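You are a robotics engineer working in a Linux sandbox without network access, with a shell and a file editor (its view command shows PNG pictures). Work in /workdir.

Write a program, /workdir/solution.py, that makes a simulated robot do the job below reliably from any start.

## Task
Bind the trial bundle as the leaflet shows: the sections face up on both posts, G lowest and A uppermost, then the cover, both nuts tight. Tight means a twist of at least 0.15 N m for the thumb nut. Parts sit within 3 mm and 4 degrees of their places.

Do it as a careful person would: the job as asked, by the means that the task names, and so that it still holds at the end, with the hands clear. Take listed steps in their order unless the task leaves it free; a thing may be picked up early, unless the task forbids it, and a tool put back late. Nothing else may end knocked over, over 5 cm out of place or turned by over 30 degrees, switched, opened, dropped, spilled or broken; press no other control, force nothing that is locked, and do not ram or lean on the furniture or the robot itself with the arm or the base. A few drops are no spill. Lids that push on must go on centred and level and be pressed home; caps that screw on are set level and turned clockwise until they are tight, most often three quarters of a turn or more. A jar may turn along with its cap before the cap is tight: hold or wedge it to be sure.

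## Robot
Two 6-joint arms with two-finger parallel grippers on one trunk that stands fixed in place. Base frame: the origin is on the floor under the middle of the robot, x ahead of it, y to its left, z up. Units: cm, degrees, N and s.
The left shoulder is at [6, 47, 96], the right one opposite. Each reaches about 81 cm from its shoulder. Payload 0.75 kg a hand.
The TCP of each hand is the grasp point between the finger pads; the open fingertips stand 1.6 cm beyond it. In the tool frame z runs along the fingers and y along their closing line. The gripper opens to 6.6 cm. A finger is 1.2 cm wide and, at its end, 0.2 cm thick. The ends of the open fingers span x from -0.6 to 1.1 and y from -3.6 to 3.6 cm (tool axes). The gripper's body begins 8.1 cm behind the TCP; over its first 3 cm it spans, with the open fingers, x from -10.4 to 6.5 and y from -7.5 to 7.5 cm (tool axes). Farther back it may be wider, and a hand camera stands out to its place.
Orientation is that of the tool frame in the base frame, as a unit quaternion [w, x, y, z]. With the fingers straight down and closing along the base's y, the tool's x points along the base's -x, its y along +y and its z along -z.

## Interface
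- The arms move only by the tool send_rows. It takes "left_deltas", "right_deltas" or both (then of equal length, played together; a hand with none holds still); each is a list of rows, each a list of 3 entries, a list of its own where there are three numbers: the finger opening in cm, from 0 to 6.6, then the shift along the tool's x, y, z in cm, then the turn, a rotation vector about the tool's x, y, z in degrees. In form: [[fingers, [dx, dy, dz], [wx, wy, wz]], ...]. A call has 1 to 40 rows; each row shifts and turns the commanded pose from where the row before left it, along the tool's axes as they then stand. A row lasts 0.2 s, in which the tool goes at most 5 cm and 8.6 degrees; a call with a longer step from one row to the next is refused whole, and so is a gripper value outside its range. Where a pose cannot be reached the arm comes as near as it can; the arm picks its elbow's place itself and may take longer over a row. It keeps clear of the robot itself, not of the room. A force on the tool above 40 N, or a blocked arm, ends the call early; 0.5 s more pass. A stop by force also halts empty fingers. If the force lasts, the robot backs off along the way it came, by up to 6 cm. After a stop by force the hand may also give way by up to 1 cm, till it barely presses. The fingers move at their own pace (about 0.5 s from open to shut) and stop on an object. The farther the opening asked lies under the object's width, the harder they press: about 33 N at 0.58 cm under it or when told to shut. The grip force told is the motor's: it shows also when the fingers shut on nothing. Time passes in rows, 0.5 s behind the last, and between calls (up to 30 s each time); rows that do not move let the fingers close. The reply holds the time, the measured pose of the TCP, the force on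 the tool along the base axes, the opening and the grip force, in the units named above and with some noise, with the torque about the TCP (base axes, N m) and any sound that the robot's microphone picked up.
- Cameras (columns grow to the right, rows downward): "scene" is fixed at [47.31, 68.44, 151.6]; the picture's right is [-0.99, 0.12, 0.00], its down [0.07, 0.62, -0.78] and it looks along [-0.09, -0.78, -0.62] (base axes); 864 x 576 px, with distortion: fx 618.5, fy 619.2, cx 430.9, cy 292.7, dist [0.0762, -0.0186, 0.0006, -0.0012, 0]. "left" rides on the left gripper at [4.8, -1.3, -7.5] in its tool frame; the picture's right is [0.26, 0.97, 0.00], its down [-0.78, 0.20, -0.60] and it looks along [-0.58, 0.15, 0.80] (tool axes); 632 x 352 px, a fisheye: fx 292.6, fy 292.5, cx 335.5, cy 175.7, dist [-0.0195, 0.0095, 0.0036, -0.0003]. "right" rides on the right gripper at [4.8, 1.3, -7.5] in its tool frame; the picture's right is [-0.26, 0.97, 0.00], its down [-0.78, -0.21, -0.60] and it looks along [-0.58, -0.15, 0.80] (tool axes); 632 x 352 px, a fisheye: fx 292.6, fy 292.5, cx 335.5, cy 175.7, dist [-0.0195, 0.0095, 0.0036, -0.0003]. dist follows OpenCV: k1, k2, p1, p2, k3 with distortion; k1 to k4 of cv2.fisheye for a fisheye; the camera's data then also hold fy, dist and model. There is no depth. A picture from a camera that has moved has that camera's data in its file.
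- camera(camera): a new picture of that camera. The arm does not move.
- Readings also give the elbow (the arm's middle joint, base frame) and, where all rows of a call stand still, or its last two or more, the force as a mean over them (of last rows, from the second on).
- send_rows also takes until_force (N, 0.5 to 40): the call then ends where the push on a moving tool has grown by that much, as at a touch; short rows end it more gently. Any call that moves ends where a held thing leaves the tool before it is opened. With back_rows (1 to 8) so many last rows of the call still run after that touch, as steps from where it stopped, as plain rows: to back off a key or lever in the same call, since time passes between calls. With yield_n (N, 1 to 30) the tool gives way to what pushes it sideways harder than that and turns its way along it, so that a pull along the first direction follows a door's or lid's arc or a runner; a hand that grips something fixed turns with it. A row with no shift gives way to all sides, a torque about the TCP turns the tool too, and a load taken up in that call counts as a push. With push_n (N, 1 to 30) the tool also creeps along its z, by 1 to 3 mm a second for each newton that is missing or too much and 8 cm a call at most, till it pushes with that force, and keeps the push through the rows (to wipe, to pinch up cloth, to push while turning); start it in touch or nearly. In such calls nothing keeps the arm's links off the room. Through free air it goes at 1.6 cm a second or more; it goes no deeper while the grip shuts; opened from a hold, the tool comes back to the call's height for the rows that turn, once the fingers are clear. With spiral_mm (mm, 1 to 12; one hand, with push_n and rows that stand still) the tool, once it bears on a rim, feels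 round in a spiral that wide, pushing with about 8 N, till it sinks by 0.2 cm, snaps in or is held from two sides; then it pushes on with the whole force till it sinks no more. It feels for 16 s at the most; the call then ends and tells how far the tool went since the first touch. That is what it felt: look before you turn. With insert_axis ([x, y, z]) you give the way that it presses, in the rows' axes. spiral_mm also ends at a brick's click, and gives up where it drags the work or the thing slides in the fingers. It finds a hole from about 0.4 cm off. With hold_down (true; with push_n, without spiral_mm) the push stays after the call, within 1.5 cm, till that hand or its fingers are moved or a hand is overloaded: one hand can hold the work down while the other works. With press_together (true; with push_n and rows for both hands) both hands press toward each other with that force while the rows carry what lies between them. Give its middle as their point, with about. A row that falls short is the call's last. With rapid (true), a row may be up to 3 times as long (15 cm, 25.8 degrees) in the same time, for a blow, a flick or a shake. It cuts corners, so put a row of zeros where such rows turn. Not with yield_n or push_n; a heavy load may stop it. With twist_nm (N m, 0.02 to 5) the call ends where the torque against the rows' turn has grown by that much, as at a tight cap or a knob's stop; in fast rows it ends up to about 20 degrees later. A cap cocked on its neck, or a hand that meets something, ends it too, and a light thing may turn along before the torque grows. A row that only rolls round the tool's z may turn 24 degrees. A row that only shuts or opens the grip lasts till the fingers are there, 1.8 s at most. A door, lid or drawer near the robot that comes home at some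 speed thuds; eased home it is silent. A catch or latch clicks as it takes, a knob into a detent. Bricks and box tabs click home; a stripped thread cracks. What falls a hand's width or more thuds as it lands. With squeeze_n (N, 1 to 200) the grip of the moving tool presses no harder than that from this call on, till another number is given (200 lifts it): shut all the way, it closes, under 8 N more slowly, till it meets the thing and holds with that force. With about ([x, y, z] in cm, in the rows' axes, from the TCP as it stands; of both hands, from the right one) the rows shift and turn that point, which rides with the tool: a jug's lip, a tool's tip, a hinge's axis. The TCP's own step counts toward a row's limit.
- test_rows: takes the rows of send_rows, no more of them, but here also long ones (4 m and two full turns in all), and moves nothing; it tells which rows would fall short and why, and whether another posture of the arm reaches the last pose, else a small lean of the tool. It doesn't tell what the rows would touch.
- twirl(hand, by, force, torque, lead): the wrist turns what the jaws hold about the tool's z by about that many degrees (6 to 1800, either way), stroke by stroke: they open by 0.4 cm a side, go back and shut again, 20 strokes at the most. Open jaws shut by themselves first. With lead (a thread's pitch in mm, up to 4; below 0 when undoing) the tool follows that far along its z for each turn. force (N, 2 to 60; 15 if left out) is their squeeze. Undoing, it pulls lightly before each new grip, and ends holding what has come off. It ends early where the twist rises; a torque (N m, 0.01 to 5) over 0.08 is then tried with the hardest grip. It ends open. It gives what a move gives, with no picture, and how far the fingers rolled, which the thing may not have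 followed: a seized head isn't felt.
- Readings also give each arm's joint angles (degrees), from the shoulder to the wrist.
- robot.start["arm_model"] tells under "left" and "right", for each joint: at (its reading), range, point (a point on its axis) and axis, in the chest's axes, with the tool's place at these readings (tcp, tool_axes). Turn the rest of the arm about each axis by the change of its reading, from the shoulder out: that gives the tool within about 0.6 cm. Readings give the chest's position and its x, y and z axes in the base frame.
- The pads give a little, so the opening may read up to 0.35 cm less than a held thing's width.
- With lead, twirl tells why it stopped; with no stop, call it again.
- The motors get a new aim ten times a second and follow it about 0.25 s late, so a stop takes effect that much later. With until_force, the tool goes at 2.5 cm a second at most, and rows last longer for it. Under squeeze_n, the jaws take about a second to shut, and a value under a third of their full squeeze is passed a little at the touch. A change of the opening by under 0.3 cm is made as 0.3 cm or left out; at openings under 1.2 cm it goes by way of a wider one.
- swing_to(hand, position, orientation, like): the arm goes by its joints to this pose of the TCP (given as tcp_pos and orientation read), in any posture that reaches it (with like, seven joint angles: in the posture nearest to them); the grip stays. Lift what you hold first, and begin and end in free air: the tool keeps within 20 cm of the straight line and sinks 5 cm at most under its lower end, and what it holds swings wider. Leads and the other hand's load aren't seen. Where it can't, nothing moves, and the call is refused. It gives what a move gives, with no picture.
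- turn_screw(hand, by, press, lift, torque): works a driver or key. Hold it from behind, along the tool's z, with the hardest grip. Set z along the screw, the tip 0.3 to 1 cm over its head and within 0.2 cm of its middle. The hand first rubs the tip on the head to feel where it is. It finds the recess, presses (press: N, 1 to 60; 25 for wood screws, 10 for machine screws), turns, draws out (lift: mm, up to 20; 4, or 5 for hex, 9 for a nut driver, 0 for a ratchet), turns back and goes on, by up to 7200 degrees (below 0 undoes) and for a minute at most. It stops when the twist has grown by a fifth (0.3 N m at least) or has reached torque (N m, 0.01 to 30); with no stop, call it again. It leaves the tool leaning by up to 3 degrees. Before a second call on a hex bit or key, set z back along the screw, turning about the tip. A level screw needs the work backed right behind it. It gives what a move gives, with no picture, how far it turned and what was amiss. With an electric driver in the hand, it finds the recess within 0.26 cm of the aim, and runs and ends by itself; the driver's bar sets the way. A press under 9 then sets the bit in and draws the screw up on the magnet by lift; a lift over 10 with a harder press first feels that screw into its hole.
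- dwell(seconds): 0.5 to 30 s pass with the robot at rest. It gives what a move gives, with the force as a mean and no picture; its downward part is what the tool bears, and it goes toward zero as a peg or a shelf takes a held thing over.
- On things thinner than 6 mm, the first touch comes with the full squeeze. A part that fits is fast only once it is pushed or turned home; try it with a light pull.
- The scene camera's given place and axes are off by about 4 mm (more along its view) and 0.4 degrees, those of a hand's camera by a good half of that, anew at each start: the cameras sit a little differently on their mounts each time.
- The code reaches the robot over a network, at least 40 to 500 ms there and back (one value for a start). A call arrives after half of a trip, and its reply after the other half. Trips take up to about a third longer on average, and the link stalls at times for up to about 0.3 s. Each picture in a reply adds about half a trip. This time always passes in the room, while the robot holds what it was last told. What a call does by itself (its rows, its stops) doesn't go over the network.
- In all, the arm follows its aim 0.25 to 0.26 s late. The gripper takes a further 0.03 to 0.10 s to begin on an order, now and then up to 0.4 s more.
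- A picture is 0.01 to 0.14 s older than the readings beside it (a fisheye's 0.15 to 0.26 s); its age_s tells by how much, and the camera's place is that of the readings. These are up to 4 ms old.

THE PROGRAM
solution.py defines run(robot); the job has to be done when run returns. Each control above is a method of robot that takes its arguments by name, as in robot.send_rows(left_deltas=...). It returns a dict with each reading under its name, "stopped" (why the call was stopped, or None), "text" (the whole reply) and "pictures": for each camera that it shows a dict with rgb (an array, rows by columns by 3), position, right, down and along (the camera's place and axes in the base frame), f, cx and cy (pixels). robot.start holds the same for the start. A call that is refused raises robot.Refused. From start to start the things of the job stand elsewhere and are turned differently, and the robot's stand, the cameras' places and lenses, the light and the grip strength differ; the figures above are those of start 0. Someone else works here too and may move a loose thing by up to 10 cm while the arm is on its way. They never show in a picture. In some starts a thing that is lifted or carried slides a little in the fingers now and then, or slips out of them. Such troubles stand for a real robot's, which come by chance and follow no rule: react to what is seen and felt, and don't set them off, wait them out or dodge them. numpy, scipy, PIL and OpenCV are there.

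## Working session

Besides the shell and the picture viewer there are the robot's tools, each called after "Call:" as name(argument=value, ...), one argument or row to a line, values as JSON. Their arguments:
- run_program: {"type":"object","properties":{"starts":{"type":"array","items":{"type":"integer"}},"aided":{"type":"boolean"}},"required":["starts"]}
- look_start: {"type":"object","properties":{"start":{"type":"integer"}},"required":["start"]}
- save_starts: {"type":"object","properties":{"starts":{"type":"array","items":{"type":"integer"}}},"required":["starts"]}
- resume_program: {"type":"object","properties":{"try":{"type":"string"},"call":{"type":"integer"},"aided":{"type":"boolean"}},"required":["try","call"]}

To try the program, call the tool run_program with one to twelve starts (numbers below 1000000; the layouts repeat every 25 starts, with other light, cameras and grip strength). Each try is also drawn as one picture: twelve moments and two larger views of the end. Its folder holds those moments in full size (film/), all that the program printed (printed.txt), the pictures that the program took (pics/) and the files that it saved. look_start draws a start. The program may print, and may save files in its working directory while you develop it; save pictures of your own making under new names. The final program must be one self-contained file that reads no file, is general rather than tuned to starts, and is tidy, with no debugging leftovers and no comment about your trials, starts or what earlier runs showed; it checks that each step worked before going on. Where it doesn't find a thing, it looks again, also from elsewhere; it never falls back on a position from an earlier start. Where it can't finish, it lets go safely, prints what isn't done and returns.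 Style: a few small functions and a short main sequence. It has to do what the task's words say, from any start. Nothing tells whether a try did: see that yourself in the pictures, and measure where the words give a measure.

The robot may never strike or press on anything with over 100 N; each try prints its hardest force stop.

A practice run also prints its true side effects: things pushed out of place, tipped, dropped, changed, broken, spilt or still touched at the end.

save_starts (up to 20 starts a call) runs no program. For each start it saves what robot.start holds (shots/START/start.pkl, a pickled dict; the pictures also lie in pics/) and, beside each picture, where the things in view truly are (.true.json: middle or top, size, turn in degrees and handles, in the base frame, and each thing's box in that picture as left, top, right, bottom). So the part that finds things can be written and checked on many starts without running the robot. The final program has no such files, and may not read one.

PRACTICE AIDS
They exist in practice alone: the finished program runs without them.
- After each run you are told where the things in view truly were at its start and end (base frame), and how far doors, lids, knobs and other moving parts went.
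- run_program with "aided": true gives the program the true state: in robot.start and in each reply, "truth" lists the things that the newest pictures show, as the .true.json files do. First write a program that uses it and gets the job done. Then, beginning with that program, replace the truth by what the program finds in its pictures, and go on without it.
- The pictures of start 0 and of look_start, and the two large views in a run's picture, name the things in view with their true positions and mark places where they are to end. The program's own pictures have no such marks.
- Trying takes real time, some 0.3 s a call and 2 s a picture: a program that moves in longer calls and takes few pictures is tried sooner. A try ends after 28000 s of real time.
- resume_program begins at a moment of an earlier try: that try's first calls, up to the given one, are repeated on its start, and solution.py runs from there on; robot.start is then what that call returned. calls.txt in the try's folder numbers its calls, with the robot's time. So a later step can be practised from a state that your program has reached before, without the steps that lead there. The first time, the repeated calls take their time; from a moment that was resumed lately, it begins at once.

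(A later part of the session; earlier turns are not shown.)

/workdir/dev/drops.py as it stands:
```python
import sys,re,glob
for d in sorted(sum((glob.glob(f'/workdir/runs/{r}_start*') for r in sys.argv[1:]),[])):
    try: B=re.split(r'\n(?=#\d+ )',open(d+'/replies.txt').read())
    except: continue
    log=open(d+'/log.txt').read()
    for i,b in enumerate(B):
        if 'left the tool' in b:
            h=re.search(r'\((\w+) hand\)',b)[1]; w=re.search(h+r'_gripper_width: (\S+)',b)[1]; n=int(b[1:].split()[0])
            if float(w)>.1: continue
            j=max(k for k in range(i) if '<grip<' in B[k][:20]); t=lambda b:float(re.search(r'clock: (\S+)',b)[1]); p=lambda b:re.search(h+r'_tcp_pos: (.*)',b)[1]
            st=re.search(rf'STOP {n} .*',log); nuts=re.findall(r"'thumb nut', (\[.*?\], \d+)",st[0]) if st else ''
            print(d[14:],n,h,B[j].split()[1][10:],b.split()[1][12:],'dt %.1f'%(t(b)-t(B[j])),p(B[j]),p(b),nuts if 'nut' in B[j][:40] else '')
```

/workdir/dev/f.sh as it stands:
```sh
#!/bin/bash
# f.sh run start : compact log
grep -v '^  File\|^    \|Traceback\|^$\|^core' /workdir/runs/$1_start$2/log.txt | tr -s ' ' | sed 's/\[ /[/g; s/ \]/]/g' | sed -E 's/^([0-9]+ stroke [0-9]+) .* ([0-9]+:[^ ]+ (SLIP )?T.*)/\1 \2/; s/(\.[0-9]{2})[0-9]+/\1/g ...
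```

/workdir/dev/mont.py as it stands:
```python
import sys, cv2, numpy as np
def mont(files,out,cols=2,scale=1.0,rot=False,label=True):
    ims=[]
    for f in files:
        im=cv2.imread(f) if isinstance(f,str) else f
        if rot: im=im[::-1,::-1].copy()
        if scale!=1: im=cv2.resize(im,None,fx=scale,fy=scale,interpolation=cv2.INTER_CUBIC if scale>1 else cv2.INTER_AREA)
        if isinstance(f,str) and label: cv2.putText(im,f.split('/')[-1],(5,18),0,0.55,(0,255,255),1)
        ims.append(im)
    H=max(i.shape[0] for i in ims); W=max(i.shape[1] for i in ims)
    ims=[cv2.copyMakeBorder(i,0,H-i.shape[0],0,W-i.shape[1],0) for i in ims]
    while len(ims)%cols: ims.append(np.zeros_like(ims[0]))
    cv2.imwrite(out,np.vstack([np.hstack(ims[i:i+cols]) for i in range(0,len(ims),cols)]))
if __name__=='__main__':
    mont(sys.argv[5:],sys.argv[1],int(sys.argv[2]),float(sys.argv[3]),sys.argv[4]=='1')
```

Call:
run_program(
  starts=[500,501,502,503,504,508,511,515,516,519,521,524],
  aided=true,
)

```text
start 500: the program ran to its end; ended at 1632 s after 944 calls; force stops 0; side effects: none; picture: runs/049_start500/film.png
truly, at the start (base frame, cm): costs section middle [42.5, 14.3, 83.5], turned -165.0 degrees; exhibits section middle [57.6, -33.9, 83.5], turned -24.0 degrees; letters section middle [39.7, 24.9, 83.5], turned -165.0 degrees; reports section middle [53.1, -43.9, 83.5], turned -24.0 degrees; statements section middle [43.9, 8.9, 83.5], turned -165.0 degrees; orders section middle [55.4, -38.9, 83.5], turned -24.0 degrees; pleadings section middle [41.1, 19.6, 83.5], turned -165.0 degrees; front cover middle [50.9, -49.0, 83.1], turned -24.0 degrees; thumb nut middle [38.1, -22.7, 74.6], turned 101.0 degrees; paper sorter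 middle [41.8, 16.9, 76.5], turned -75.0 degrees; paper sorter middle [54.3, -41.4, 76.5], turned -114.0 degrees
truly, at the end (base frame, cm): costs section middle [52.9, -10.0, 80.4], turned -90.0 degrees; exhibits section middle [52.9, -9.9, 80.9], turned -90.0 degrees; letters section middle [52.9, -10.0, 81.5], turned -90.0 degrees; reports section middle [52.9, -10.0, 82.2], turned -90.0 degrees; statements section middle [52.9, -10.0, 82.8], turned -90.0 degrees; orders section middle [52.9, -10.0, 83.4], turned -90.0 degrees; pleadings section middle [52.9, -10.0, 83.8], turned -90.0 degrees; front cover middle [53.6, -9.8, 84.2], turned -91.0 degrees; thumb nut middle [59.8, -6.0, 84.9], turned 17.0 degrees; thumb nut middle [59.7, -14.0, 84.9], turned 39.0 degrees
  STOP 937 send_rows stopped in row 3 (right hand): the held thing left the tool; the comma
DONE

start 501: the program ran to its end; ended at 1424 s after 710 calls; force stops 0; side effects: none; picture: runs/049_start501/film.png
truly, at the start (base frame, cm): costs section middle [40.8, 3.5, 83.5], turned -153.0 degrees; exhibits section middle [44.3, -49.8, 83.5], turned -18.0 degrees; letters section middle [35.9, 13.3, 83.5], turned -153.0 degrees; reports section middle [40.9, -60.2, 83.5], turned -18.0 degrees; statements section middle [43.3, -1.4, 83.5], turned -153.0 degrees; orders section middle [42.6, -55.0, 83.5], turned -18.0 degrees; pleadings section middle [38.4, 8.4, 83.5], turned -153.0 degrees; front cover middle [39.2, -65.5, 83.1], turned -18.0 degrees; thumb nut middle [38.7, -16.4, 74.6], turned -33.0 degrees; thumb nut middle [37.8, -30.5, 74.6], turned -178.0 degrees; paper sorter middle [39.6, 5.9, 76.5], turned -63.0 degrees; back board middle [48.5,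 -25.0, 82.7], turned -90.0 degrees
truly, at the end (base frame, cm): costs section middle [47.9, -25.0, 80.5], turned -90.0 degrees; exhibits section middle [47.8, -24.9, 81.0], turned -90.0 degrees; letters section middle [47.9, -24.9, 81.5], turned -90.0 degrees; reports section middle [47.9, -24.9, 82.2], turned -90.0 degrees; statements section middle [47.9, -24.9, 82.8], turned -90.0 degrees; orders section middle [47.9, -24.9, 83.4], turned -90.0 degrees; pleadings section middle [47.9, -24.8, 83.8], turned -90.0 degrees; front cover middle [48.6, -24.9, 84.2], turned -90.0 degrees; thumb nut middle [54.7, -28.9, 84.9], turned -79.0 degrees; thumb nut middle [54.7, -20.9, 84.9], turned 112.0 degrees
  STOP 577 send_rows stopped in row 4 (right hand): the held thing left the tool; the comma
DONE

start 502: the program ran to its end; ended at 109 s after 53 calls; force stops 0; side effects: tb costs on the floor; tb costs is still touched; picture: runs/049_start502/film.png
truly, at the start (base frame, cm): costs section middle [45.7, 8.5, 83.5], turned -164.0 degrees; exhibits section middle [41.9, -36.2, 83.5], turned -11.0 degrees; letters section middle [42.6, 19.1, 83.5], turned -164.0 degrees; reports section middle [39.7, -47.0, 83.5], turned -11.0 degrees; statements section middle [47.2, 3.2, 83.5], turned -164.0 degrees; orders section middle [40.8, -41.6, 83.5], turned -11.0 degrees; pleadings section middle [44.2, 13.8, 83.5], turned -164.0 degrees; front cover middle [38.6, -52.4, 83.1], turned -11.0 degrees; thumb nut middle [40.4, -6.1, 74.6], turned -70.0 degrees; thumb nut middle [40.5, -21.3, 74.6], turned -74.0 degrees; paper sorter middle [44.9, 11.2, 76.5], turned -74.0 degrees; back board middle [53.5, -20.0, 82.7], turned -90.0 degrees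; paper sorter middle [40.3, -44.3, 76.5], turned -101.0 degrees
truly, at the end (base frame, cm): costs section middle [23.8, -3.8, 5.2], turned 175.0 degrees; exhibits section middle [41.9, -36.2, 83.5], turned -11.0 degrees; letters section middle [42.6, 19.1, 83.5], turned -164.0 degrees; reports section middle [39.7, -47.0, 83.5], turned -11.0 degrees; statements section middle [47.2, 3.3, 83.5], turned -164.0 degrees; orders section middle [40.8, -41.6, 83.5], turned -11.0 degrees; pleadings section middle [44.2, 13.8, 83.5], turned -164.0 degrees; front cover middle [38.6, -52.4, 83.1], turned -11.0 degrees; thumb nut middle [40.4, -6.1, 74.6], turned -70.0 degrees; thumb nut middle [40.5, -21.3, 74.6], turned -74.0 degrees
  STOP 45 send_rows stopped in row 14 (left hand): the held thing left the tool; the comma
FAIL 45 Dropped('the left hand has lost its load') send<follow<travel<hand_over<lay<run

start 503: the program ran to its end; ended at 1561 s after 773 calls; force stops 0; side effects: none; picture: runs/049_start503/film.png
truly, at the start (base frame, cm): costs section middle [48.0, 15.0, 83.5], turned 158.0 degrees; exhibits section middle [38.7, -34.0, 83.5], turned 30.0 degrees; letters section middle [52.1, 25.2, 83.5], turned 158.0 degrees; reports section middle [44.2, -43.5, 83.5], turned 30.0 degrees; statements section middle [46.0, 9.9, 83.5], turned 158.0 degrees; orders section middle [41.4, -38.8, 83.5], turned 30.0 degrees; pleadings section middle [50.1, 20.1, 83.5], turned 158.0 degrees; front cover middle [47.0, -48.3, 83.1], turned 30.0 degrees; thumb nut middle [31.6, -20.9, 74.6], turned 79.0 degrees; thumb nut middle [45.0, -0.3, 74.6], turned 115.0 degrees; back board middle [48.5, -15.0, 82.7], turned -90.0 degrees;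 paper sorter middle [49.0, 17.5, 76.5], turned -112.0 degrees; paper sorter middle [42.8, -41.2, 76.5], turned -60.0 degrees
truly, at the end (base frame, cm): costs section middle [47.9, -15.0, 80.5], turned -90.0 degrees; exhibits section middle [47.8, -15.0, 81.0], turned -89.0 degrees; letters section middle [47.9, -14.9, 81.5], turned -90.0 degrees; reports section middle [47.8, -14.9, 82.2], turned -90.0 degrees; statements section middle [47.9, -15.0, 82.8], turned -90.0 degrees; orders section middle [47.8, -15.0, 83.4], turned -89.0 degrees; pleadings section middle [47.8, -15.0, 83.8], turned -90.0 degrees; front cover middle [48.6, -14.9, 84.2], turned -91.0 degrees; thumb nut middle [54.7, -18.9, 84.9], turned 85.0 degrees; thumb nut middle [54.8, -10.9, 84.9], turned 36.0 degrees
DONE

start 504: the program ran to its end; ended at 615 s after 283 calls; force stops 0; side effects: none; picture: runs/049_start504/film.png
truly, at the start (base frame, cm): costs section middle [44.4, 4.7, 83.5], turned -145.0 degrees; exhibits section middle [52.2, -45.3, 83.5], turned -35.0 degrees; letters section middle [38.1, 13.7, 83.5], turned -145.0 degrees; reports section middle [45.9, -54.3, 83.5], turned -35.0 degrees; statements section middle [47.6, 0.2, 83.5], turned -145.0 degrees; orders section middle [49.1, -49.8, 83.5], turned -35.0 degrees; pleadings section middle [41.3, 9.2, 83.5], turned -145.0 degrees; front cover middle [42.7, -58.8, 83.1], turned -35.0 degrees; thumb nut middle [31.6, -11.5, 74.6], turned -71.0 degrees; thumb nut middle [29.5, -24.7, 74.6], turned 165.0 degrees; back board middle [43.5, -20.0, 82.7], turned -90.0 degrees; paper sorter middle [42.8, 7.0, 76.5], turned -55.0 degrees; leaflet middle [73.8, -21.6, 87.3], turned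 -87.0 degrees; paper sorter middle [47.5, -52.0, 76.5], turned -125.0 degrees
truly, at the end (base frame, cm): costs section middle [43.0, -20.2, 80.5], turned -90.0 degrees; exhibits section middle [42.9, -20.2, 81.0], turned -90.0 degrees; letters section middle [42.9, -20.2, 81.6], turned -90.0 degrees; reports section middle [42.9, -20.2, 82.2], turned -90.0 degrees; statements section middle [47.6, 0.2, 83.5], turned -145.0 degrees; orders section middle [49.1, -49.8, 83.5], turned -35.0 degrees; pleadings section middle [41.3, 9.2, 83.5], turned -145.0 degrees; front cover middle [42.7, -58.8, 83.1], turned -35.0 degrees; thumb nut middle [31.6, -11.5, 74.6], turned -71.0 degrees; thumb nut middle [29.5, -24.7, 74.6], turned 165.0 degrees
FAIL 276 Unfinished("section C can't be taken") take_out<lay<run

start 508: the program ran to its end; ended at 1635 s after 742 calls; force stops 0; side effects: none; picture: runs/049_start508/film.png
truly, at the start (base frame, cm): costs section middle [47.2, 11.7, 83.5], turned 178.0 degrees; exhibits section middle [42.2, -37.3, 83.5], turned -10.0 degrees; letters section middle [47.7, 22.7, 83.5], turned 178.0 degrees; reports section middle [40.4, -48.1, 83.5], turned -10.0 degrees; statements section middle [47.0, 6.2, 83.5], turned 178.0 degrees; orders section middle [41.3, -42.7, 83.5], turned -10.0 degrees; pleadings section middle [47.4, 17.2, 83.5], turned 178.0 degrees; front cover middle [39.4, -53.5, 83.1], turned -10.0 degrees; thumb nut middle [36.1, -18.1, 74.6], turned -93.0 degrees; thumb nut middle [31.8, -4.4, 74.6], turned -78.0 degrees; back board middle [48.5, -15.0, 82.7], turned -90.0 degrees; paper sorter middle [47.3, 14.4, 76.5], turned -92.0 degrees; paper sorter middle [40.8, -45.4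, 76.5], turned -100.0 degrees
truly, at the end (base frame, cm): costs section middle [47.8, -15.0, 80.5], turned -90.0 degrees; exhibits section middle [47.8, -15.1, 81.0], turned -90.0 degrees; letters section middle [47.8, -15.1, 81.5], turned -90.0 degrees; reports section middle [47.8, -15.1, 82.2], turned -90.0 degrees; statements section middle [47.8, -15.1, 82.8], turned -90.0 degrees; orders section middle [47.8, -15.1, 83.4], turned -90.0 degrees; pleadings section middle [47.8, -14.9, 83.8], turned -90.0 degrees; front cover middle [48.6, -15.0, 84.2], turned -90.0 degrees; thumb nut middle [54.8, -11.1, 84.9], turned -154.0 degrees; thumb nut middle [54.7, -19.1, 84.9], turned -66.0 degrees
  STOP 399 send_rows stopped in row 8 (right hand): the force on the tool changed by as muc
DONE

start 511: the program ran to its end; ended at 1963 s after 922 calls; force stops 0; side effects: none; picture: runs/049_start511/film.png
truly, at the start (base frame, cm): costs section middle [41.9, 3.9, 83.5], turned -178.0 degrees; exhibits section middle [58.3, -42.7, 83.5], turned 19.0 degrees; letters section middle [41.5, 14.9, 83.5], turned -178.0 degrees; reports section middle [61.8, -53.2, 83.5], turned 19.0 degrees; statements section middle [42.2, -1.6, 83.5], turned -178.0 degrees; orders section middle [60.0, -48.0, 83.5], turned 19.0 degrees; pleadings section middle [41.7, 9.4, 83.5], turned -178.0 degrees; front cover middle [63.5, -58.4, 83.1], turned 19.0 degrees; thumb nut middle [43.2, -14.7, 74.6], turned -59.0 degrees; thumb nut middle [43.7, -7.2, 74.6], turned 62.0 degrees; paper sorter middle [41.8, 6.6, 76.5], turned -88.0 degrees; back board middle [53.5, -20.0, 82.7], turned -90.0 degrees
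truly, at the end (base frame, cm): costs section middle [52.8, -19.9, 80.4], turned -91.0 degrees; exhibits section middle [52.8, -19.9, 80.9], turned -91.0 degrees; letters section middle [52.8, -20.0, 81.5], turned -90.0 degrees; reports section middle [52.8, -20.0, 82.2], turned -90.0 degrees; statements section middle [52.8, -20.1, 82.8], turned -90.0 degrees; orders section middle [52.8, -19.9, 83.4], turned -90.0 degrees; pleadings section middle [52.8, -20.0, 83.8], turned -90.0 degrees; front cover middle [53.5, -19.8, 84.2], turned -91.0 degrees; thumb nut middle [59.7, -16.0, 84.9], turned -123.0 degrees; thumb nut middle [59.7, -24.0, 84.9], turned -59.0 degrees
DONE

start 515: the program ran to its end; ended at 1382 s after 682 calls; force stops 0; side effects: none; picture: runs/049_start515/film.png
truly, at the start (base frame, cm): costs section middle [47.6, 12.5, 83.5], turned -152.0 degrees; exhibits section middle [44.9, -35.5, 83.5], turned -5.0 degrees; letters section middle [42.4, 22.2, 83.5], turned -152.0 degrees; reports section middle [44.0, -46.4, 83.5], turned -5.0 degrees; statements section middle [50.2, 7.6, 83.5], turned -152.0 degrees; orders section middle [44.4, -40.9, 83.5], turned -5.0 degrees; pleadings section middle [45.0, 17.3, 83.5], turned -152.0 degrees; front cover middle [43.5, -51.9, 83.1], turned -5.0 degrees; thumb nut middle [29.0, -18.4, 74.6], turned -76.0 degrees; thumb nut middle [33.4, -2.5, 74.6], turned -19.0 degrees; back board middle [43.5, -15.0, 82.7], turned -90.0 degrees; paper sorter middle [46.3, 14.9, 76.5], turned -62.0 degrees; paper sorter middle [44.2, -43.7, 76.5], turned -95.0 degrees; leaflet middle [72.6, -14.3, 87.3], turned -94.0 degrees
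truly, at the end (base frame, cm): costs section middle [42.9, -14.9, 80.5], turned -90.0 degrees; exhibits section middle [42.8, -14.9, 80.9], turned -90.0 degrees; letters section middle [42.9, -14.9, 81.5], turned -90.0 degrees; reports section middle [42.8, -14.9, 82.2], turned -90.0 degrees; statements section middle [42.8, -14.9, 82.8], turned -90.0 degrees; orders section middle [42.9, -14.9, 83.4], turned -90.0 degrees; pleadings section middle [42.9, -14.9, 83.8], turned -90.0 degrees; front cover middle [43.6, -15.0, 84.2], turned -89.0 degrees; thumb nut middle [49.8, -10.9, 84.9], turned -147.0 degrees; thumb nut middle [49.8, -18.9, 84.9], turned -46.0 degrees
DONE

start 516: the program ran to its end; ended at 1452 s after 729 calls; force stops 0; side effects: none; picture: runs/049_start516/film.png
truly, at the start (base frame, cm): costs section middle [48.8, 8.5, 83.5], turned -165.0 degrees; exhibits section middle [52.8, -44.0, 83.5], turned -5.0 degrees; letters section middle [45.9, 19.1, 83.5], turned -165.0 degrees; reports section middle [51.8, -55.0, 83.5], turned -5.0 degrees; statements section middle [50.2, 3.2, 83.5], turned -165.0 degrees; orders section middle [52.3, -49.5, 83.5], turned -5.0 degrees; pleadings section middle [47.3, 13.8, 83.5], turned -165.0 degrees; front cover middle [51.3, -60.5, 83.1], turned -5.0 degrees; thumb nut middle [26.9, -19.9, 74.6], turned -21.0 degrees; thumb nut middle [29.8, -9.1, 74.6], turned -149.0 degrees; paper sorter middle [48.1, 11.2, 76.5], turned -75.0 degrees; paper sorter middle [52.1, -52.3, 76.5], turned -95.0 degrees; back board middle [43.5, -20.0, 82.7], turned -90.0 degrees
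truly, at the end (base frame, cm): costs section middle [42.8, -19.9, 80.5], turned -90.0 degrees; exhibits section middle [42.7, -20.0, 81.0], turned -90.0 degrees; letters section middle [42.7, -20.0, 81.6], turned -90.0 degrees; reports section middle [42.7, -20.0, 82.2], turned -90.0 degrees; statements section middle [42.8, -19.9, 82.8], turned -90.0 degrees; orders section middle [42.8, -20.0, 83.4], turned -89.0 degrees; pleadings section middle [42.8, -20.0, 83.8], turned -90.0 degrees; front cover middle [43.5, -19.8, 84.2], turned -91.0 degrees; thumb nut middle [49.7, -15.9, 84.9], turned -5.0 degrees; thumb nut middle [49.6, -23.9, 84.9], turned -174.0 degrees
DONE

start 519: the program ran to its end; ended at 1791 s after 776 calls; force stops 0; side effects: none; picture: runs/049_start519/film.png
truly, at the start (base frame, cm): costs section middle [41.1, 7.3, 83.5], turned -176.0 degrees; exhibits section middle [42.4, -41.2, 83.5], turned 4.0 degrees; letters section middle [40.3, 18.3, 83.5], turned -176.0 degrees; reports section middle [43.1, -52.2, 83.5], turned 4.0 degrees; statements section middle [41.5, 1.8, 83.5], turned -176.0 degrees; orders section middle [42.8, -46.7, 83.5], turned 4.0 degrees; pleadings section middle [40.7, 12.8, 83.5], turned -176.0 degrees; front cover middle [43.5, -57.7, 83.1], turned 4.0 degrees; thumb nut middle [40.9, -5.0, 74.6], turned -129.0 degrees; thumb nut middle [61.0, -36.4, 74.6], turned 0.0 degrees; back board middle [53.5, -20.0, 82.7], turned -90.0 degrees; paper sorter middle [40.9, 10.1, 76.5], turned -86.0 degrees
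truly, at the end (base frame, cm): costs section middle [52.9, -20.0, 80.5], turned -90.0 degrees; exhibits section middle [52.9, -20.0, 81.0], turned -90.0 degrees; letters section middle [52.9, -20.0, 81.6], turned -90.0 degrees; reports section middle [52.9, -19.9, 82.2], turned -90.0 degrees; statements section middle [52.9, -19.9, 82.8], turned -90.0 degrees; orders section middle [52.9, -20.0, 83.4], turned -90.0 degrees; pleadings section middle [52.9, -20.0, 83.8], turned -90.0 degrees; front cover middle [53.7, -19.8, 84.2], turned -90.0 degrees; thumb nut middle [59.8, -23.9, 84.9], turned 69.0 degrees; thumb nut middle [60.8, -15.1, 85.3], turned -39.0 degrees
FAIL 769 Unfinished("a nut can't be taken up") pick_nut<bind<run

start 521: the program ran to its end; ended at 1577 s after 686 calls; force stops 0; side effects: none; picture: runs/049_start521/film.png
truly, at the start (base frame, cm): costs section middle [43.9, 8.8, 83.5], turned 173.0 degrees; exhibits section middle [51.8, -44.3, 83.5], turned -12.0 degrees; letters section middle [45.2, 19.7, 83.5], turned 173.0 degrees; reports section middle [49.4, -55.0, 83.5], turned -12.0 degrees; statements section middle [43.3, 3.3, 83.5], turned 173.0 degrees; orders section middle [50.6, -49.7, 83.5], turned -12.0 degrees; pleadings section middle [44.6, 14.3, 83.5], turned 173.0 degrees; front cover middle [48.2, -60.4, 83.1], turned -12.0 degrees; thumb nut middle [31.3, -14.4, 74.6], turned 172.0 degrees; thumb nut middle [51.7, -35.6, 74.6], turned -94.0 degrees; paper sorter middle [44.3, 11.5, 76.5], turned -97.0 degrees; paper sorter middle [50.0, -52.3, 76.5], turned -102.0 degrees; back board middle [43.5, -20.0, 82.7], turned -90.0 degrees
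truly, at the end (base frame, cm): costs section middle [42.8, -19.9, 80.5], turned -90.0 degrees; exhibits section middle [42.8, -19.9, 81.0], turned -90.0 degrees; letters section middle [42.8, -19.9, 81.5], turned -90.0 degrees; reports section middle [42.8, -20.0, 82.2], turned -90.0 degrees; statements section middle [42.8, -20.0, 82.8], turned -90.0 degrees; orders section middle [42.8, -19.9, 83.4], turned -90.0 degrees; pleadings section middle [42.8, -19.9, 83.8], turned -91.0 degrees; front cover middle [43.6, -19.9, 84.2], turned -90.0 degrees; thumb nut middle [49.7, -24.0, 84.9], turned 128.0 degrees; thumb nut middle [49.7, -16.0, 84.9], turned 55.0 degrees
DONE

start 524: the program ran to its end; ended at 1491 s after 699 calls; force stops 0; side effects: none; picture: runs/049_start524/film.png
truly, at the start (base frame, cm): costs section middle [45.5, 5.8, 83.5], turned 169.0 degrees; exhibits section middle [50.3, -44.5, 83.5], turned -33.0 degrees; letters section middle [47.7, 16.6, 83.5], turned 169.0 degrees; reports section middle [44.3, -53.8, 83.5], turned -33.0 degrees; statements section middle [44.4, 0.4, 83.5], turned 169.0 degrees; orders section middle [47.3, -49.2, 83.5], turned -33.0 degrees; pleadings section middle [46.6, 11.2, 83.5], turned 169.0 degrees; front cover middle [41.3, -58.4, 83.1], turned -33.0 degrees; thumb nut middle [22.5, -33.6, 74.6], turned 172.0 degrees; thumb nut middle [23.6, -29.0, 74.6], turned -52.0 degrees; back board middle [43.5, -20.0, 82.7], turned -90.0 degrees; paper sorter middle [46.0, 8.5, 76.5], turned -101.0 degrees
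truly, at the end (base frame, cm): costs section middle [42.8, -19.9, 80.5], turned -91.0 degrees; exhibits section middle [42.8, -19.9, 81.0], turned -91.0 degrees; letters section middle [42.7, -19.9, 81.6], turned -90.0 degrees; reports section middle [42.7, -19.9, 82.2], turned -90.0 degrees; statements section middle [42.8, -19.9, 82.8], turned -90.0 degrees; orders section middle [42.8, -20.0, 83.4], turned -90.0 degrees; pleadings section middle [42.8, -20.0, 83.8], turned -90.0 degrees; front cover middle [43.5, -20.0, 84.2], turned -90.0 degrees; thumb nut middle [49.7, -24.0, 84.9], turned -27.0 degrees; thumb nut middle [49.7, -16.0, 84.9], turned 71.0 degrees
DONE
```

```bash
cd /workdir; dev/f.sh 049 504 | tail -22; echo ------; dev/f.sh 049 519 150| tail -75
```

```text
170 holes [-0.01 0.02 0.59 0.02 0.02 0.59] true [0.09 0. 0.54] yaw 0 tilt 3
173 holes [-0.06 -0.07 -1.13 -0.05 -0.07 -1.12] true [0.03 -0.1 -1.16] yaw 0 tilt 8
176 holes [0. -0.04 -1.16 0.02 -0.05 -1.12] true [0.05 -0.1 -1.24] yaw 0 tilt 7
182 lies [258 280] [-0.03 -0.02 0.13 0.34 -0.13 0.65] true [-0. 0.02 -4.1] yaw 1 tilt 0
== E at call 182 cpu 30
187 hover section D right [89 129 145 145 0 0] [0.01 0.07 0.1 -0.03 -0.2 0.22]
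194 closed [0.03 -0.01 -0.08]
211 holes [-0. -0.03 0.56 -0.02 -0.03 0.61] true [0.09 -0.18 0.64] yaw 1 tilt 3
214 holes [-0.11 0.08 -0.85 -0.11 0.08 -0.9] true [0.05 -0.1 -0.84] yaw 0 tilt 7
217 holes [-0.12 0.23 -1.72 -0.13 0.23 -1.76] true [0.05 0.12 -1.74] yaw 1 tilt 7
223 lies [256 271] [-0.01 -0.02 0.01 0.04 -0.13 -0.] true [-0. -0.1 -3.5] yaw 0 tilt 0
== D at call 223 cpu 33
228 hover section C left [0 103 0 0] [0. 0. -0. -0. 0. 0.]
240 hover section C left [0 114 0 0] [-0. 0. -0. -0. -0. 0.]
248 standing section C [0 0] [-0.8 -3.5 0.5 -0. 12. -0.]
248 hover section C left [0 87 0 0] [0. 0. 0. -0. -0. 0.]
256 standing section C [0 0] [-0.8 -1. 0.5 0. 12. -4.5]
256 hover section C left [0 107 0 0] [-0. 0. 0. 0. 0. -0.]
264 standing section C [0 0] [-0.8 -4. 0.5 0. 12. -4.5]
264 hover section C left [0 101 0 0] [0. 0. -0. -0. 0. 0.]
272 standing section C [0 0] [-0.8 0.5 0.5 -0. 12. -4.5]
272 hover section C left [0 119 0 0] [0. 0. -0. -0. -0. 0.]
------
517 stroke 1550 155:-0.00/0.1/2.01 T[59.8, -24.0][84.4, 85.7] y59 t0
523 stroke 1705 155:0.05/0.1/2.17 T[59.8, -24.0][84.4, 85.7] y-96 t0
529 stroke 1860 155:-0.01/0.1/2.01 T[59.8, -24.0][84.4, 85.7] y104 t0
542 stroke 2015 155:0.06/0.2/2.17 T[59.8, -23.9][84.3, 85.6] y-51 t0
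560 stroke 2170 155:0.18/0.3/2.01 T[59.8, -23.9][84.3, 85.6] y151 t0
575 stroke 2230 60:0.36/0.0/2.01 T[59.8, -23.9][84.3, 85.6] y111 t0
590 stroke 2290 60:0.34/0.2/2.05 T[59.8, -23.9][84.3, 85.6] y69 t0
== n0 at call 592 cpu 51
596 spots [] []
599 spots [0.95] [60.39 -36.82 74.]
599 nut 0 [51 54] [60.39 -36.86 73.98] [-0. -0. 1.] 
599 pinch right [59.99 -16.92 -0.01] 1.78 0.44 [5.14 48.58 73.68 18.24 49.21 -65.82]
603 spots [0.96] [60.63 -37.07 74.]
603 nut 0 [47 54] [60.63 -37.11 73.95] [0. 0. 1.] T[61.0, -36.4][74.0, 75.3] y0 t0
610 closed [0.03 -0.02 0.03]
611 grip 2.05 [-0.01 -0.03 0.06 -0.06 0.04 -0.09]
616 nut 0 [38 41] [60.2 -16.15 85.57] [0.04 0.02 1.] T[60.4, -15.5][85.6, 87.0] y-35 t1
616 post 9 [45 56 12 19 0 0] [0.11 -0.04 0.02]
 RUB 626 it sank and bears again, or is held fro [0.44, 0.41, -0.57]
c
628 nut 7 [35 41] [60.33 -16.08 85.07] [0.15 0.09 0.98] T[60.8, -15.3][84.8, 86.4] y-37 t8
628 seat [0.65 0.51 -0.4] T[60.8, -15.3][84.8, 86.4] y-37 t8
630 strokes -36 [455 325]
635 nut 7 [18 54] [59.99 -17.02 84.87] [-0. -0. 1.] T[60.8, -15.3][84.0, 86.4] y-38 t26
640 nut 6 [18 54] [59.98 -16.57 84.83] [0. 0. 1.] T[60.8, -15.3][84.0, 86.4] y-38 t26
645 nut 6 [18 54] [59.96 -16.64 84.86] [-0. -0. 1.] T[60.8, -15.3][84.0, 86.4] y-38 t26
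650 nut 8 [18 54] [60.04 -16.15 84.81] [0. 0. 1.] T[59.8, -23.9][84.3, 85.6] y69 t0 T[60.8, -15.1][83.9, 86.6] y-39 t32
655 spots [] []
658 spots [] []
661 spots [0.27] [60.07 -15.32 84.2]
661 nut 16 [28 42] [59.28 -15.57 84.16] [0. -0. 1.] 
661 pinch right [29.29 -18. -0.02] 2.71 0.44 [30.42 47.59 54.68 -0.46 59.7 1.27]
665 spots [] []
669 spots [] []
672 spots [] []
676 spots [0.33] [60.57 -15.57 84.2]
676 nut 0 [32 49] [60.49 -15.67 84.21] [-0. 0. 1.] 
676 pinch right [27.87 -19.23 -0.] 2.71 0.48 [29.91 49.33 51.56 -0.82 59.83 2.32]
680 spots [] []
684 spots [] []
687 spots [] []
691 spots [0.35] [60.57 -15.57 84.2]
691 nut 0 [35 49] [60.47 -15.66 84.22] [-0. 0. 1.] 
691 pinch right [29.62 -21.91 -0.] 2.60 0.48 [29.75 47.11 56.44 -0.08 54.48 0.14]
695 spots [] []
699 spots [] []
702 spots [] []
705 spots [0.51] [60.57 -15.82 84.2]
705 nut 0 [32 49] [60.43 -15.78 84.19] [-0. 0. 1.] 
705 pinch right [29.69 -20.22 0.03] 2.64 0.48 [29.66 48.35 53.75 0.06 57.65 -0.06]
709 spots [] []
713 spots [] []
716 spots [] []
720 spots [0.35] [60.57 -15.57 84.2]
720 nut 0 [35 49] [60.53 -15.66 84.22] [-0. 0. 1.] 
720 pinch right [29.71 -19.37 -0.06] 2.72 0.49 [29.76 49.49 51.34 -0.08 59.75 0.07]
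724 spots [] []
728 spots [] []
731 spots [] []
735 spots [0.34] [60.57 -15.57 84.2]
735 nut 0 [36 48] [60.54 -15.69 84.22] [-0. 0. 1.] 
735 pinch right [29.07 -19.25 -0.01] 2.71 0.48 [29.82 49.56 51.2 -0.28 59.95 0.85]
739 spots [] []
743 spots [] []
746 spots [] []
750 spots [0.34] [60.57 -15.57 84.2]
750 nut 0 [36 49] [60.5 -15.65 84.22] [-0. 0. 1.] 
750 pinch right [30.14 -20.29 -0.02] 2.67 0.48 [29.79 48.53 53.4 0.14 57.73 -0.41]
754 spots [] []
758 spots [] []
761 spots [] []
765 spots [0.32] [60.57 -15.57 84.2]
765 nut 0 [33 49] [60.53 -15.66 84.22] [-0. 0. 1.] 
765 pinch right [32.46 -20.08 -0.] 2.68 0.49 [29.51 48.74 52.97 1.19 58.19 -3.41]
769 spots [] []
```

```bash
cd /workdir && python3 dev/drops.py 049 048 041 040 038| cut -c1-220; grep -h closed runs/049_start*/log.txt | awk '{$1="";print}' | tr -d '[]' | awk '{x=$2;y=$3;z=$4; n=sqrt(x*x+y*y+z*z); printf "%.2f\n", n}' | sort -n | awk '{a[NR]=$1} END{print NR, a[int(NR*.1)], a[int(NR*.5)], a[int(NR*.75)], a[int(NR*.9)], a[NR]}'
```

```text
038_start10 95 right clasp glide dt 2.1 [47.7, -44.95, 88.74] [47.94, -45.26, 94.61] 
038_start12 104 right clasp glide dt 2.4 [35.31, -39.68, 88.92] [35.38, -39.69, 94.64] 
038_start2 608 right screw_down stroke dt 3.0 [59.94, -24.78, 87.11] [59.87, -25.89, 86.75] 
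038_start6 439 right pick_nut travel dt 5.8 [37.83, -24.36, 75.92] [47.65, -24.61, 94.45] ['[44.2, -24.2, 85.0], 0', '[37.6, -36.0, 74.6], 0']
040_start20 618 right pick_nut glide dt 2.0 [37.84, -31.51, 76.36] [38.14, -32.13, 81.45] ['[44.6, -18.9, 84.9], 0', '[38.1, -35.5, 74.6], 180']
040_start30 89 right clasp glide dt 2.5 [34.99, -50.09, 89.08] [34.99, -50.22, 95.03] 
041_start56 120 right clasp glide dt 2.1 [51.36, -43.28, 88.67] [51.48, -43.33, 94.32] 
041_start56 523 right clasp glide dt 2.2 [50.63, -59.52, 89.39] [50.89, -59.79, 95.25] 
048_start300 967 right screw_down stroke dt 7.2 [59.15, -5.42, 85.73] [59.59, -4.95, 88.02] 
048_start304 168 left clasp travel dt 6.2 [32.5, 9.29, 89.31] [28.87, 0.11, 107.26] 
048_start308 812 right screw_down stroke dt 5.7 [54.82, -11.78, 86.4] [53.26, -11.06, 86.45] 
048_start320 485 right pick_nut travel dt 3.9 [23.25, -10.51, 76.19] [26.03, -6.64, 89.61] ['[19.4, 6.4, 74.6], 180', '[37.7, -31.5, 74.6], 0']
048_start320 522 right pick_nut travel dt 2.8 [36.67, -14.59, 86.17] [36.98, -14.49, 91.44] ['[37.0, -14.6, 85.0], 180', '[37.7, -31.5, 74.6], 0']
049_start500 937 right screw_down stroke dt 5.9 [58.93, -5.9, 85.64] [59.07, -5.07, 87.68] 
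049_start501 577 right pick_nut glide dt 1.9 [37.07, -31.33, 76.04] [35.0, -31.14, 80.42] ['[54.8, -28.9, 84.9], 0', '[36.6, -30.9, 74.6], 0']
049_start502 45 left clasp travel dt 7.9 [37.82, 3.82, 89.8] [25.31, -2.95, 104.65] 
148 0.05 0.09 0.13 0.19 0.35
```

```bash
cd /workdir && ls runs/049_start504/fit2[2-4]* && python3 dev/mont.py view/a.png 2 1 0 $(ls runs/049_start504/fit2[2-4]*fit_sorter* | head -4) && dev/f.sh 049 504 | head -12
```

```text
runs/049_start504/fit223_lies_flat.jpg
runs/049_start504/fit228_fit_sorter.jpg
runs/049_start504/fit233_fit_sorter.jpg
runs/049_start504/fit236_fit_sorter.jpg
runs/049_start504/fit240_fit_sorter.jpg
runs/049_start504/fit244_fit_sorter.jpg
runs/049_start504/fit248_fit_sorter.jpg
runs/049_start504/fit248_see_standing.jpg
27 anchor [-0.33 0.07 0. 0. 0. 0.03] [49.68 -20.5 80.2 0. 0. 0.03]
== survey at call 42 cpu 18
45 hover section G right [0 27 45 46 65 72 48 48] [-0.05 0.07 0.1 0.03 -0.03 -0.21]
50 closed [0.13 -0. 0.14]
60 held section G [187 257] [0.1 0.12 -0.14 -0.03 0.78 0.63] 6
68 held section G [192 270] [-0.04 -0.06 -0.01 -0.18 0.14 0.05] 6
68 holes [-0.05 -0.06 0.49 -0.07 -0.06 0.44] true [-0.11 -0.2 0.44] yaw 0 tilt 3
71 held section G [212 270] [-0.02 -0.06 -0.02 -0.17 -0.05 -0.11] 6
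71 holes [-0.08 -0.03 -1.22 -0.07 -0.03 -1.24] true [0.02 0. -1.18] yaw 0 tilt 9
74 held section G [211 269] [0.02 -0.02 -0.07 0.04 0.09 -0.01] 6
74 holes [-0.06 0.01 -1.71 -0.04 0.01 -1.71] true [0.02 0. -1.68] yaw 0 tilt 9
80 lies [256 281] [0.09 -0.04 0.09 -0.34 -0.43 0.] true [-0. 0. -5.1] yaw 0 tilt 0
```

View /workdir/view/a.png

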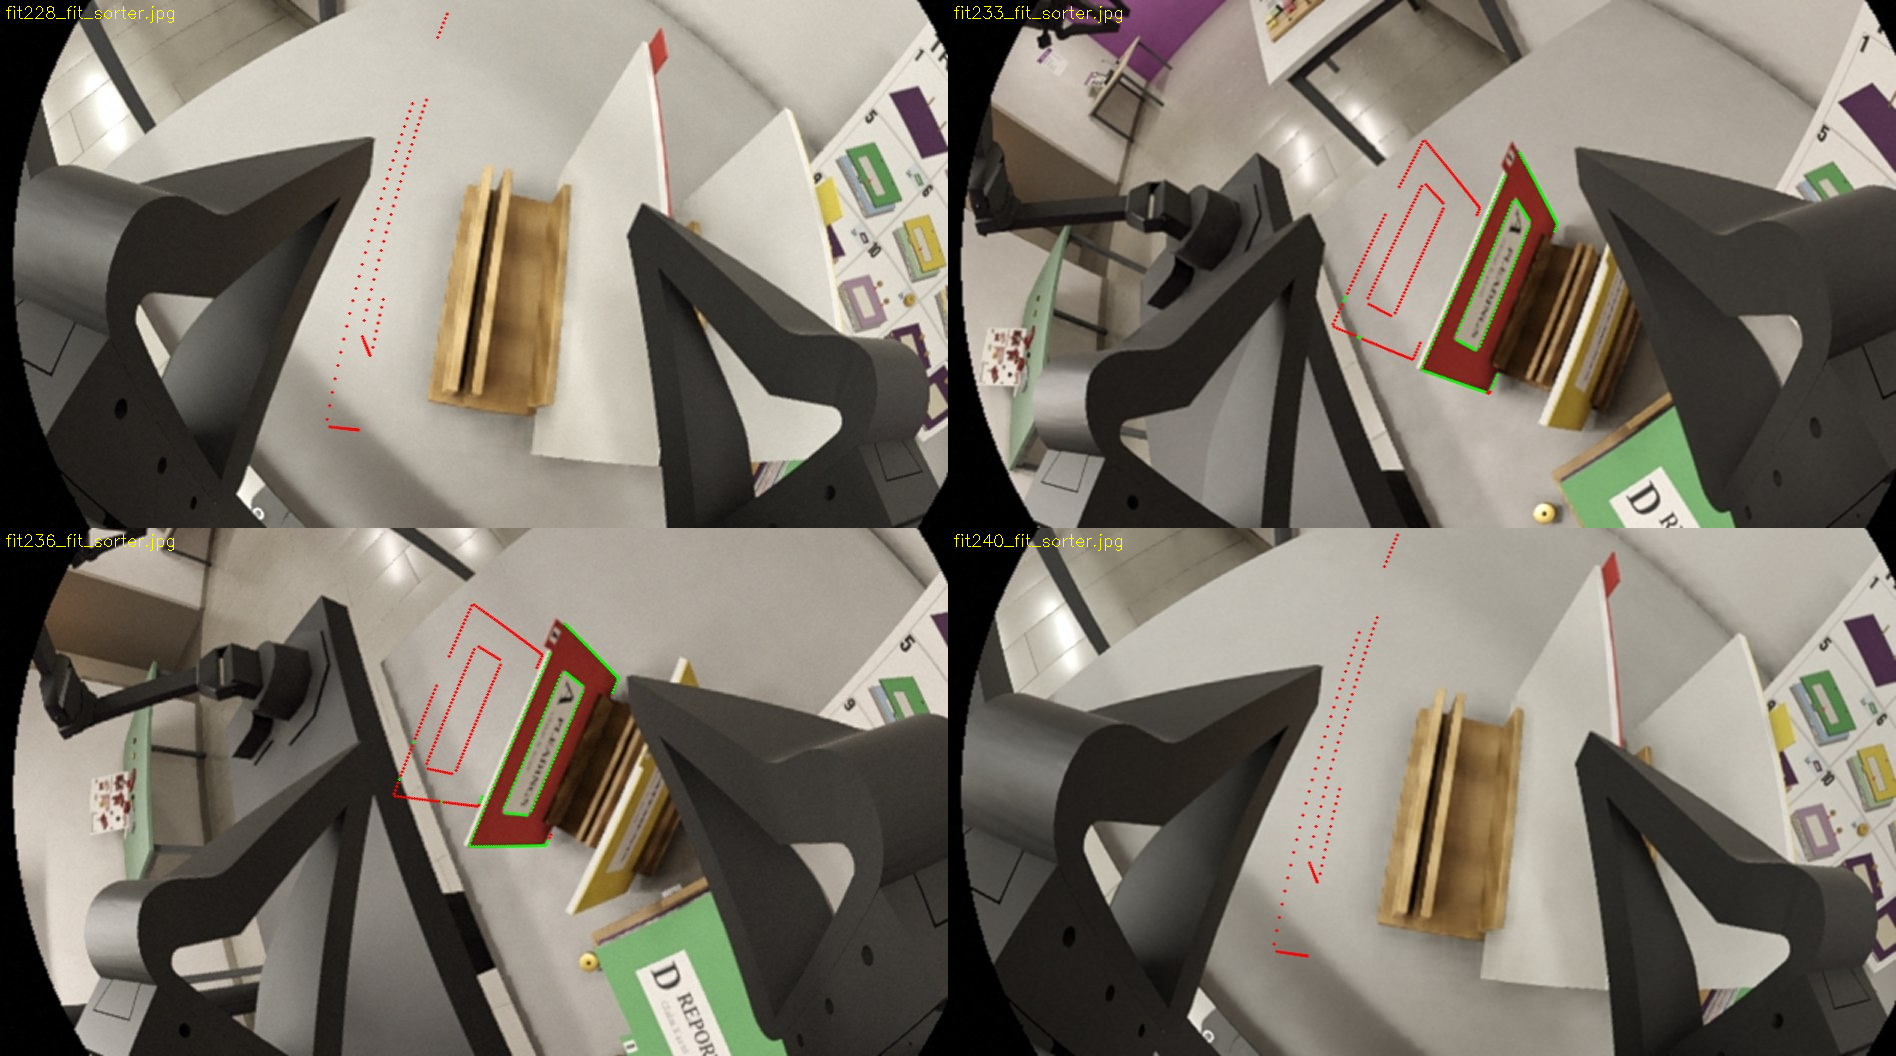

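```bash
cd /workdir && ls runs/049_start504/fit0[2-4]* runs/049_start504/look0[2-4]* && python3 dev/mont.py view/a.png 2 1 0 $(ls runs/049_start504/fit0[2-4]*fit_sorter* | head -6)
```

```text
runs/049_start504/fit021_register.jpg
runs/049_start504/fit024_register.jpg
runs/049_start504/fit027_register.jpg
runs/049_start504/fit030_fit_sorter.jpg
runs/049_start504/fit034_fit_sorter.jpg
runs/049_start504/fit038_fit_sorter.jpg
runs/049_start504/fit042_fit_sorter.jpg
runs/049_start504/fit045_fit_sorter.jpg
runs/049_start504/look021.pkl
runs/049_start504/look024.pkl
runs/049_start504/look027.pkl
runs/049_start504/look030.pkl
runs/049_start504/look034.pkl
runs/049_start504/look038.pkl
runs/049_start504/look042.pkl
runs/049_start504/look045.pkl
```

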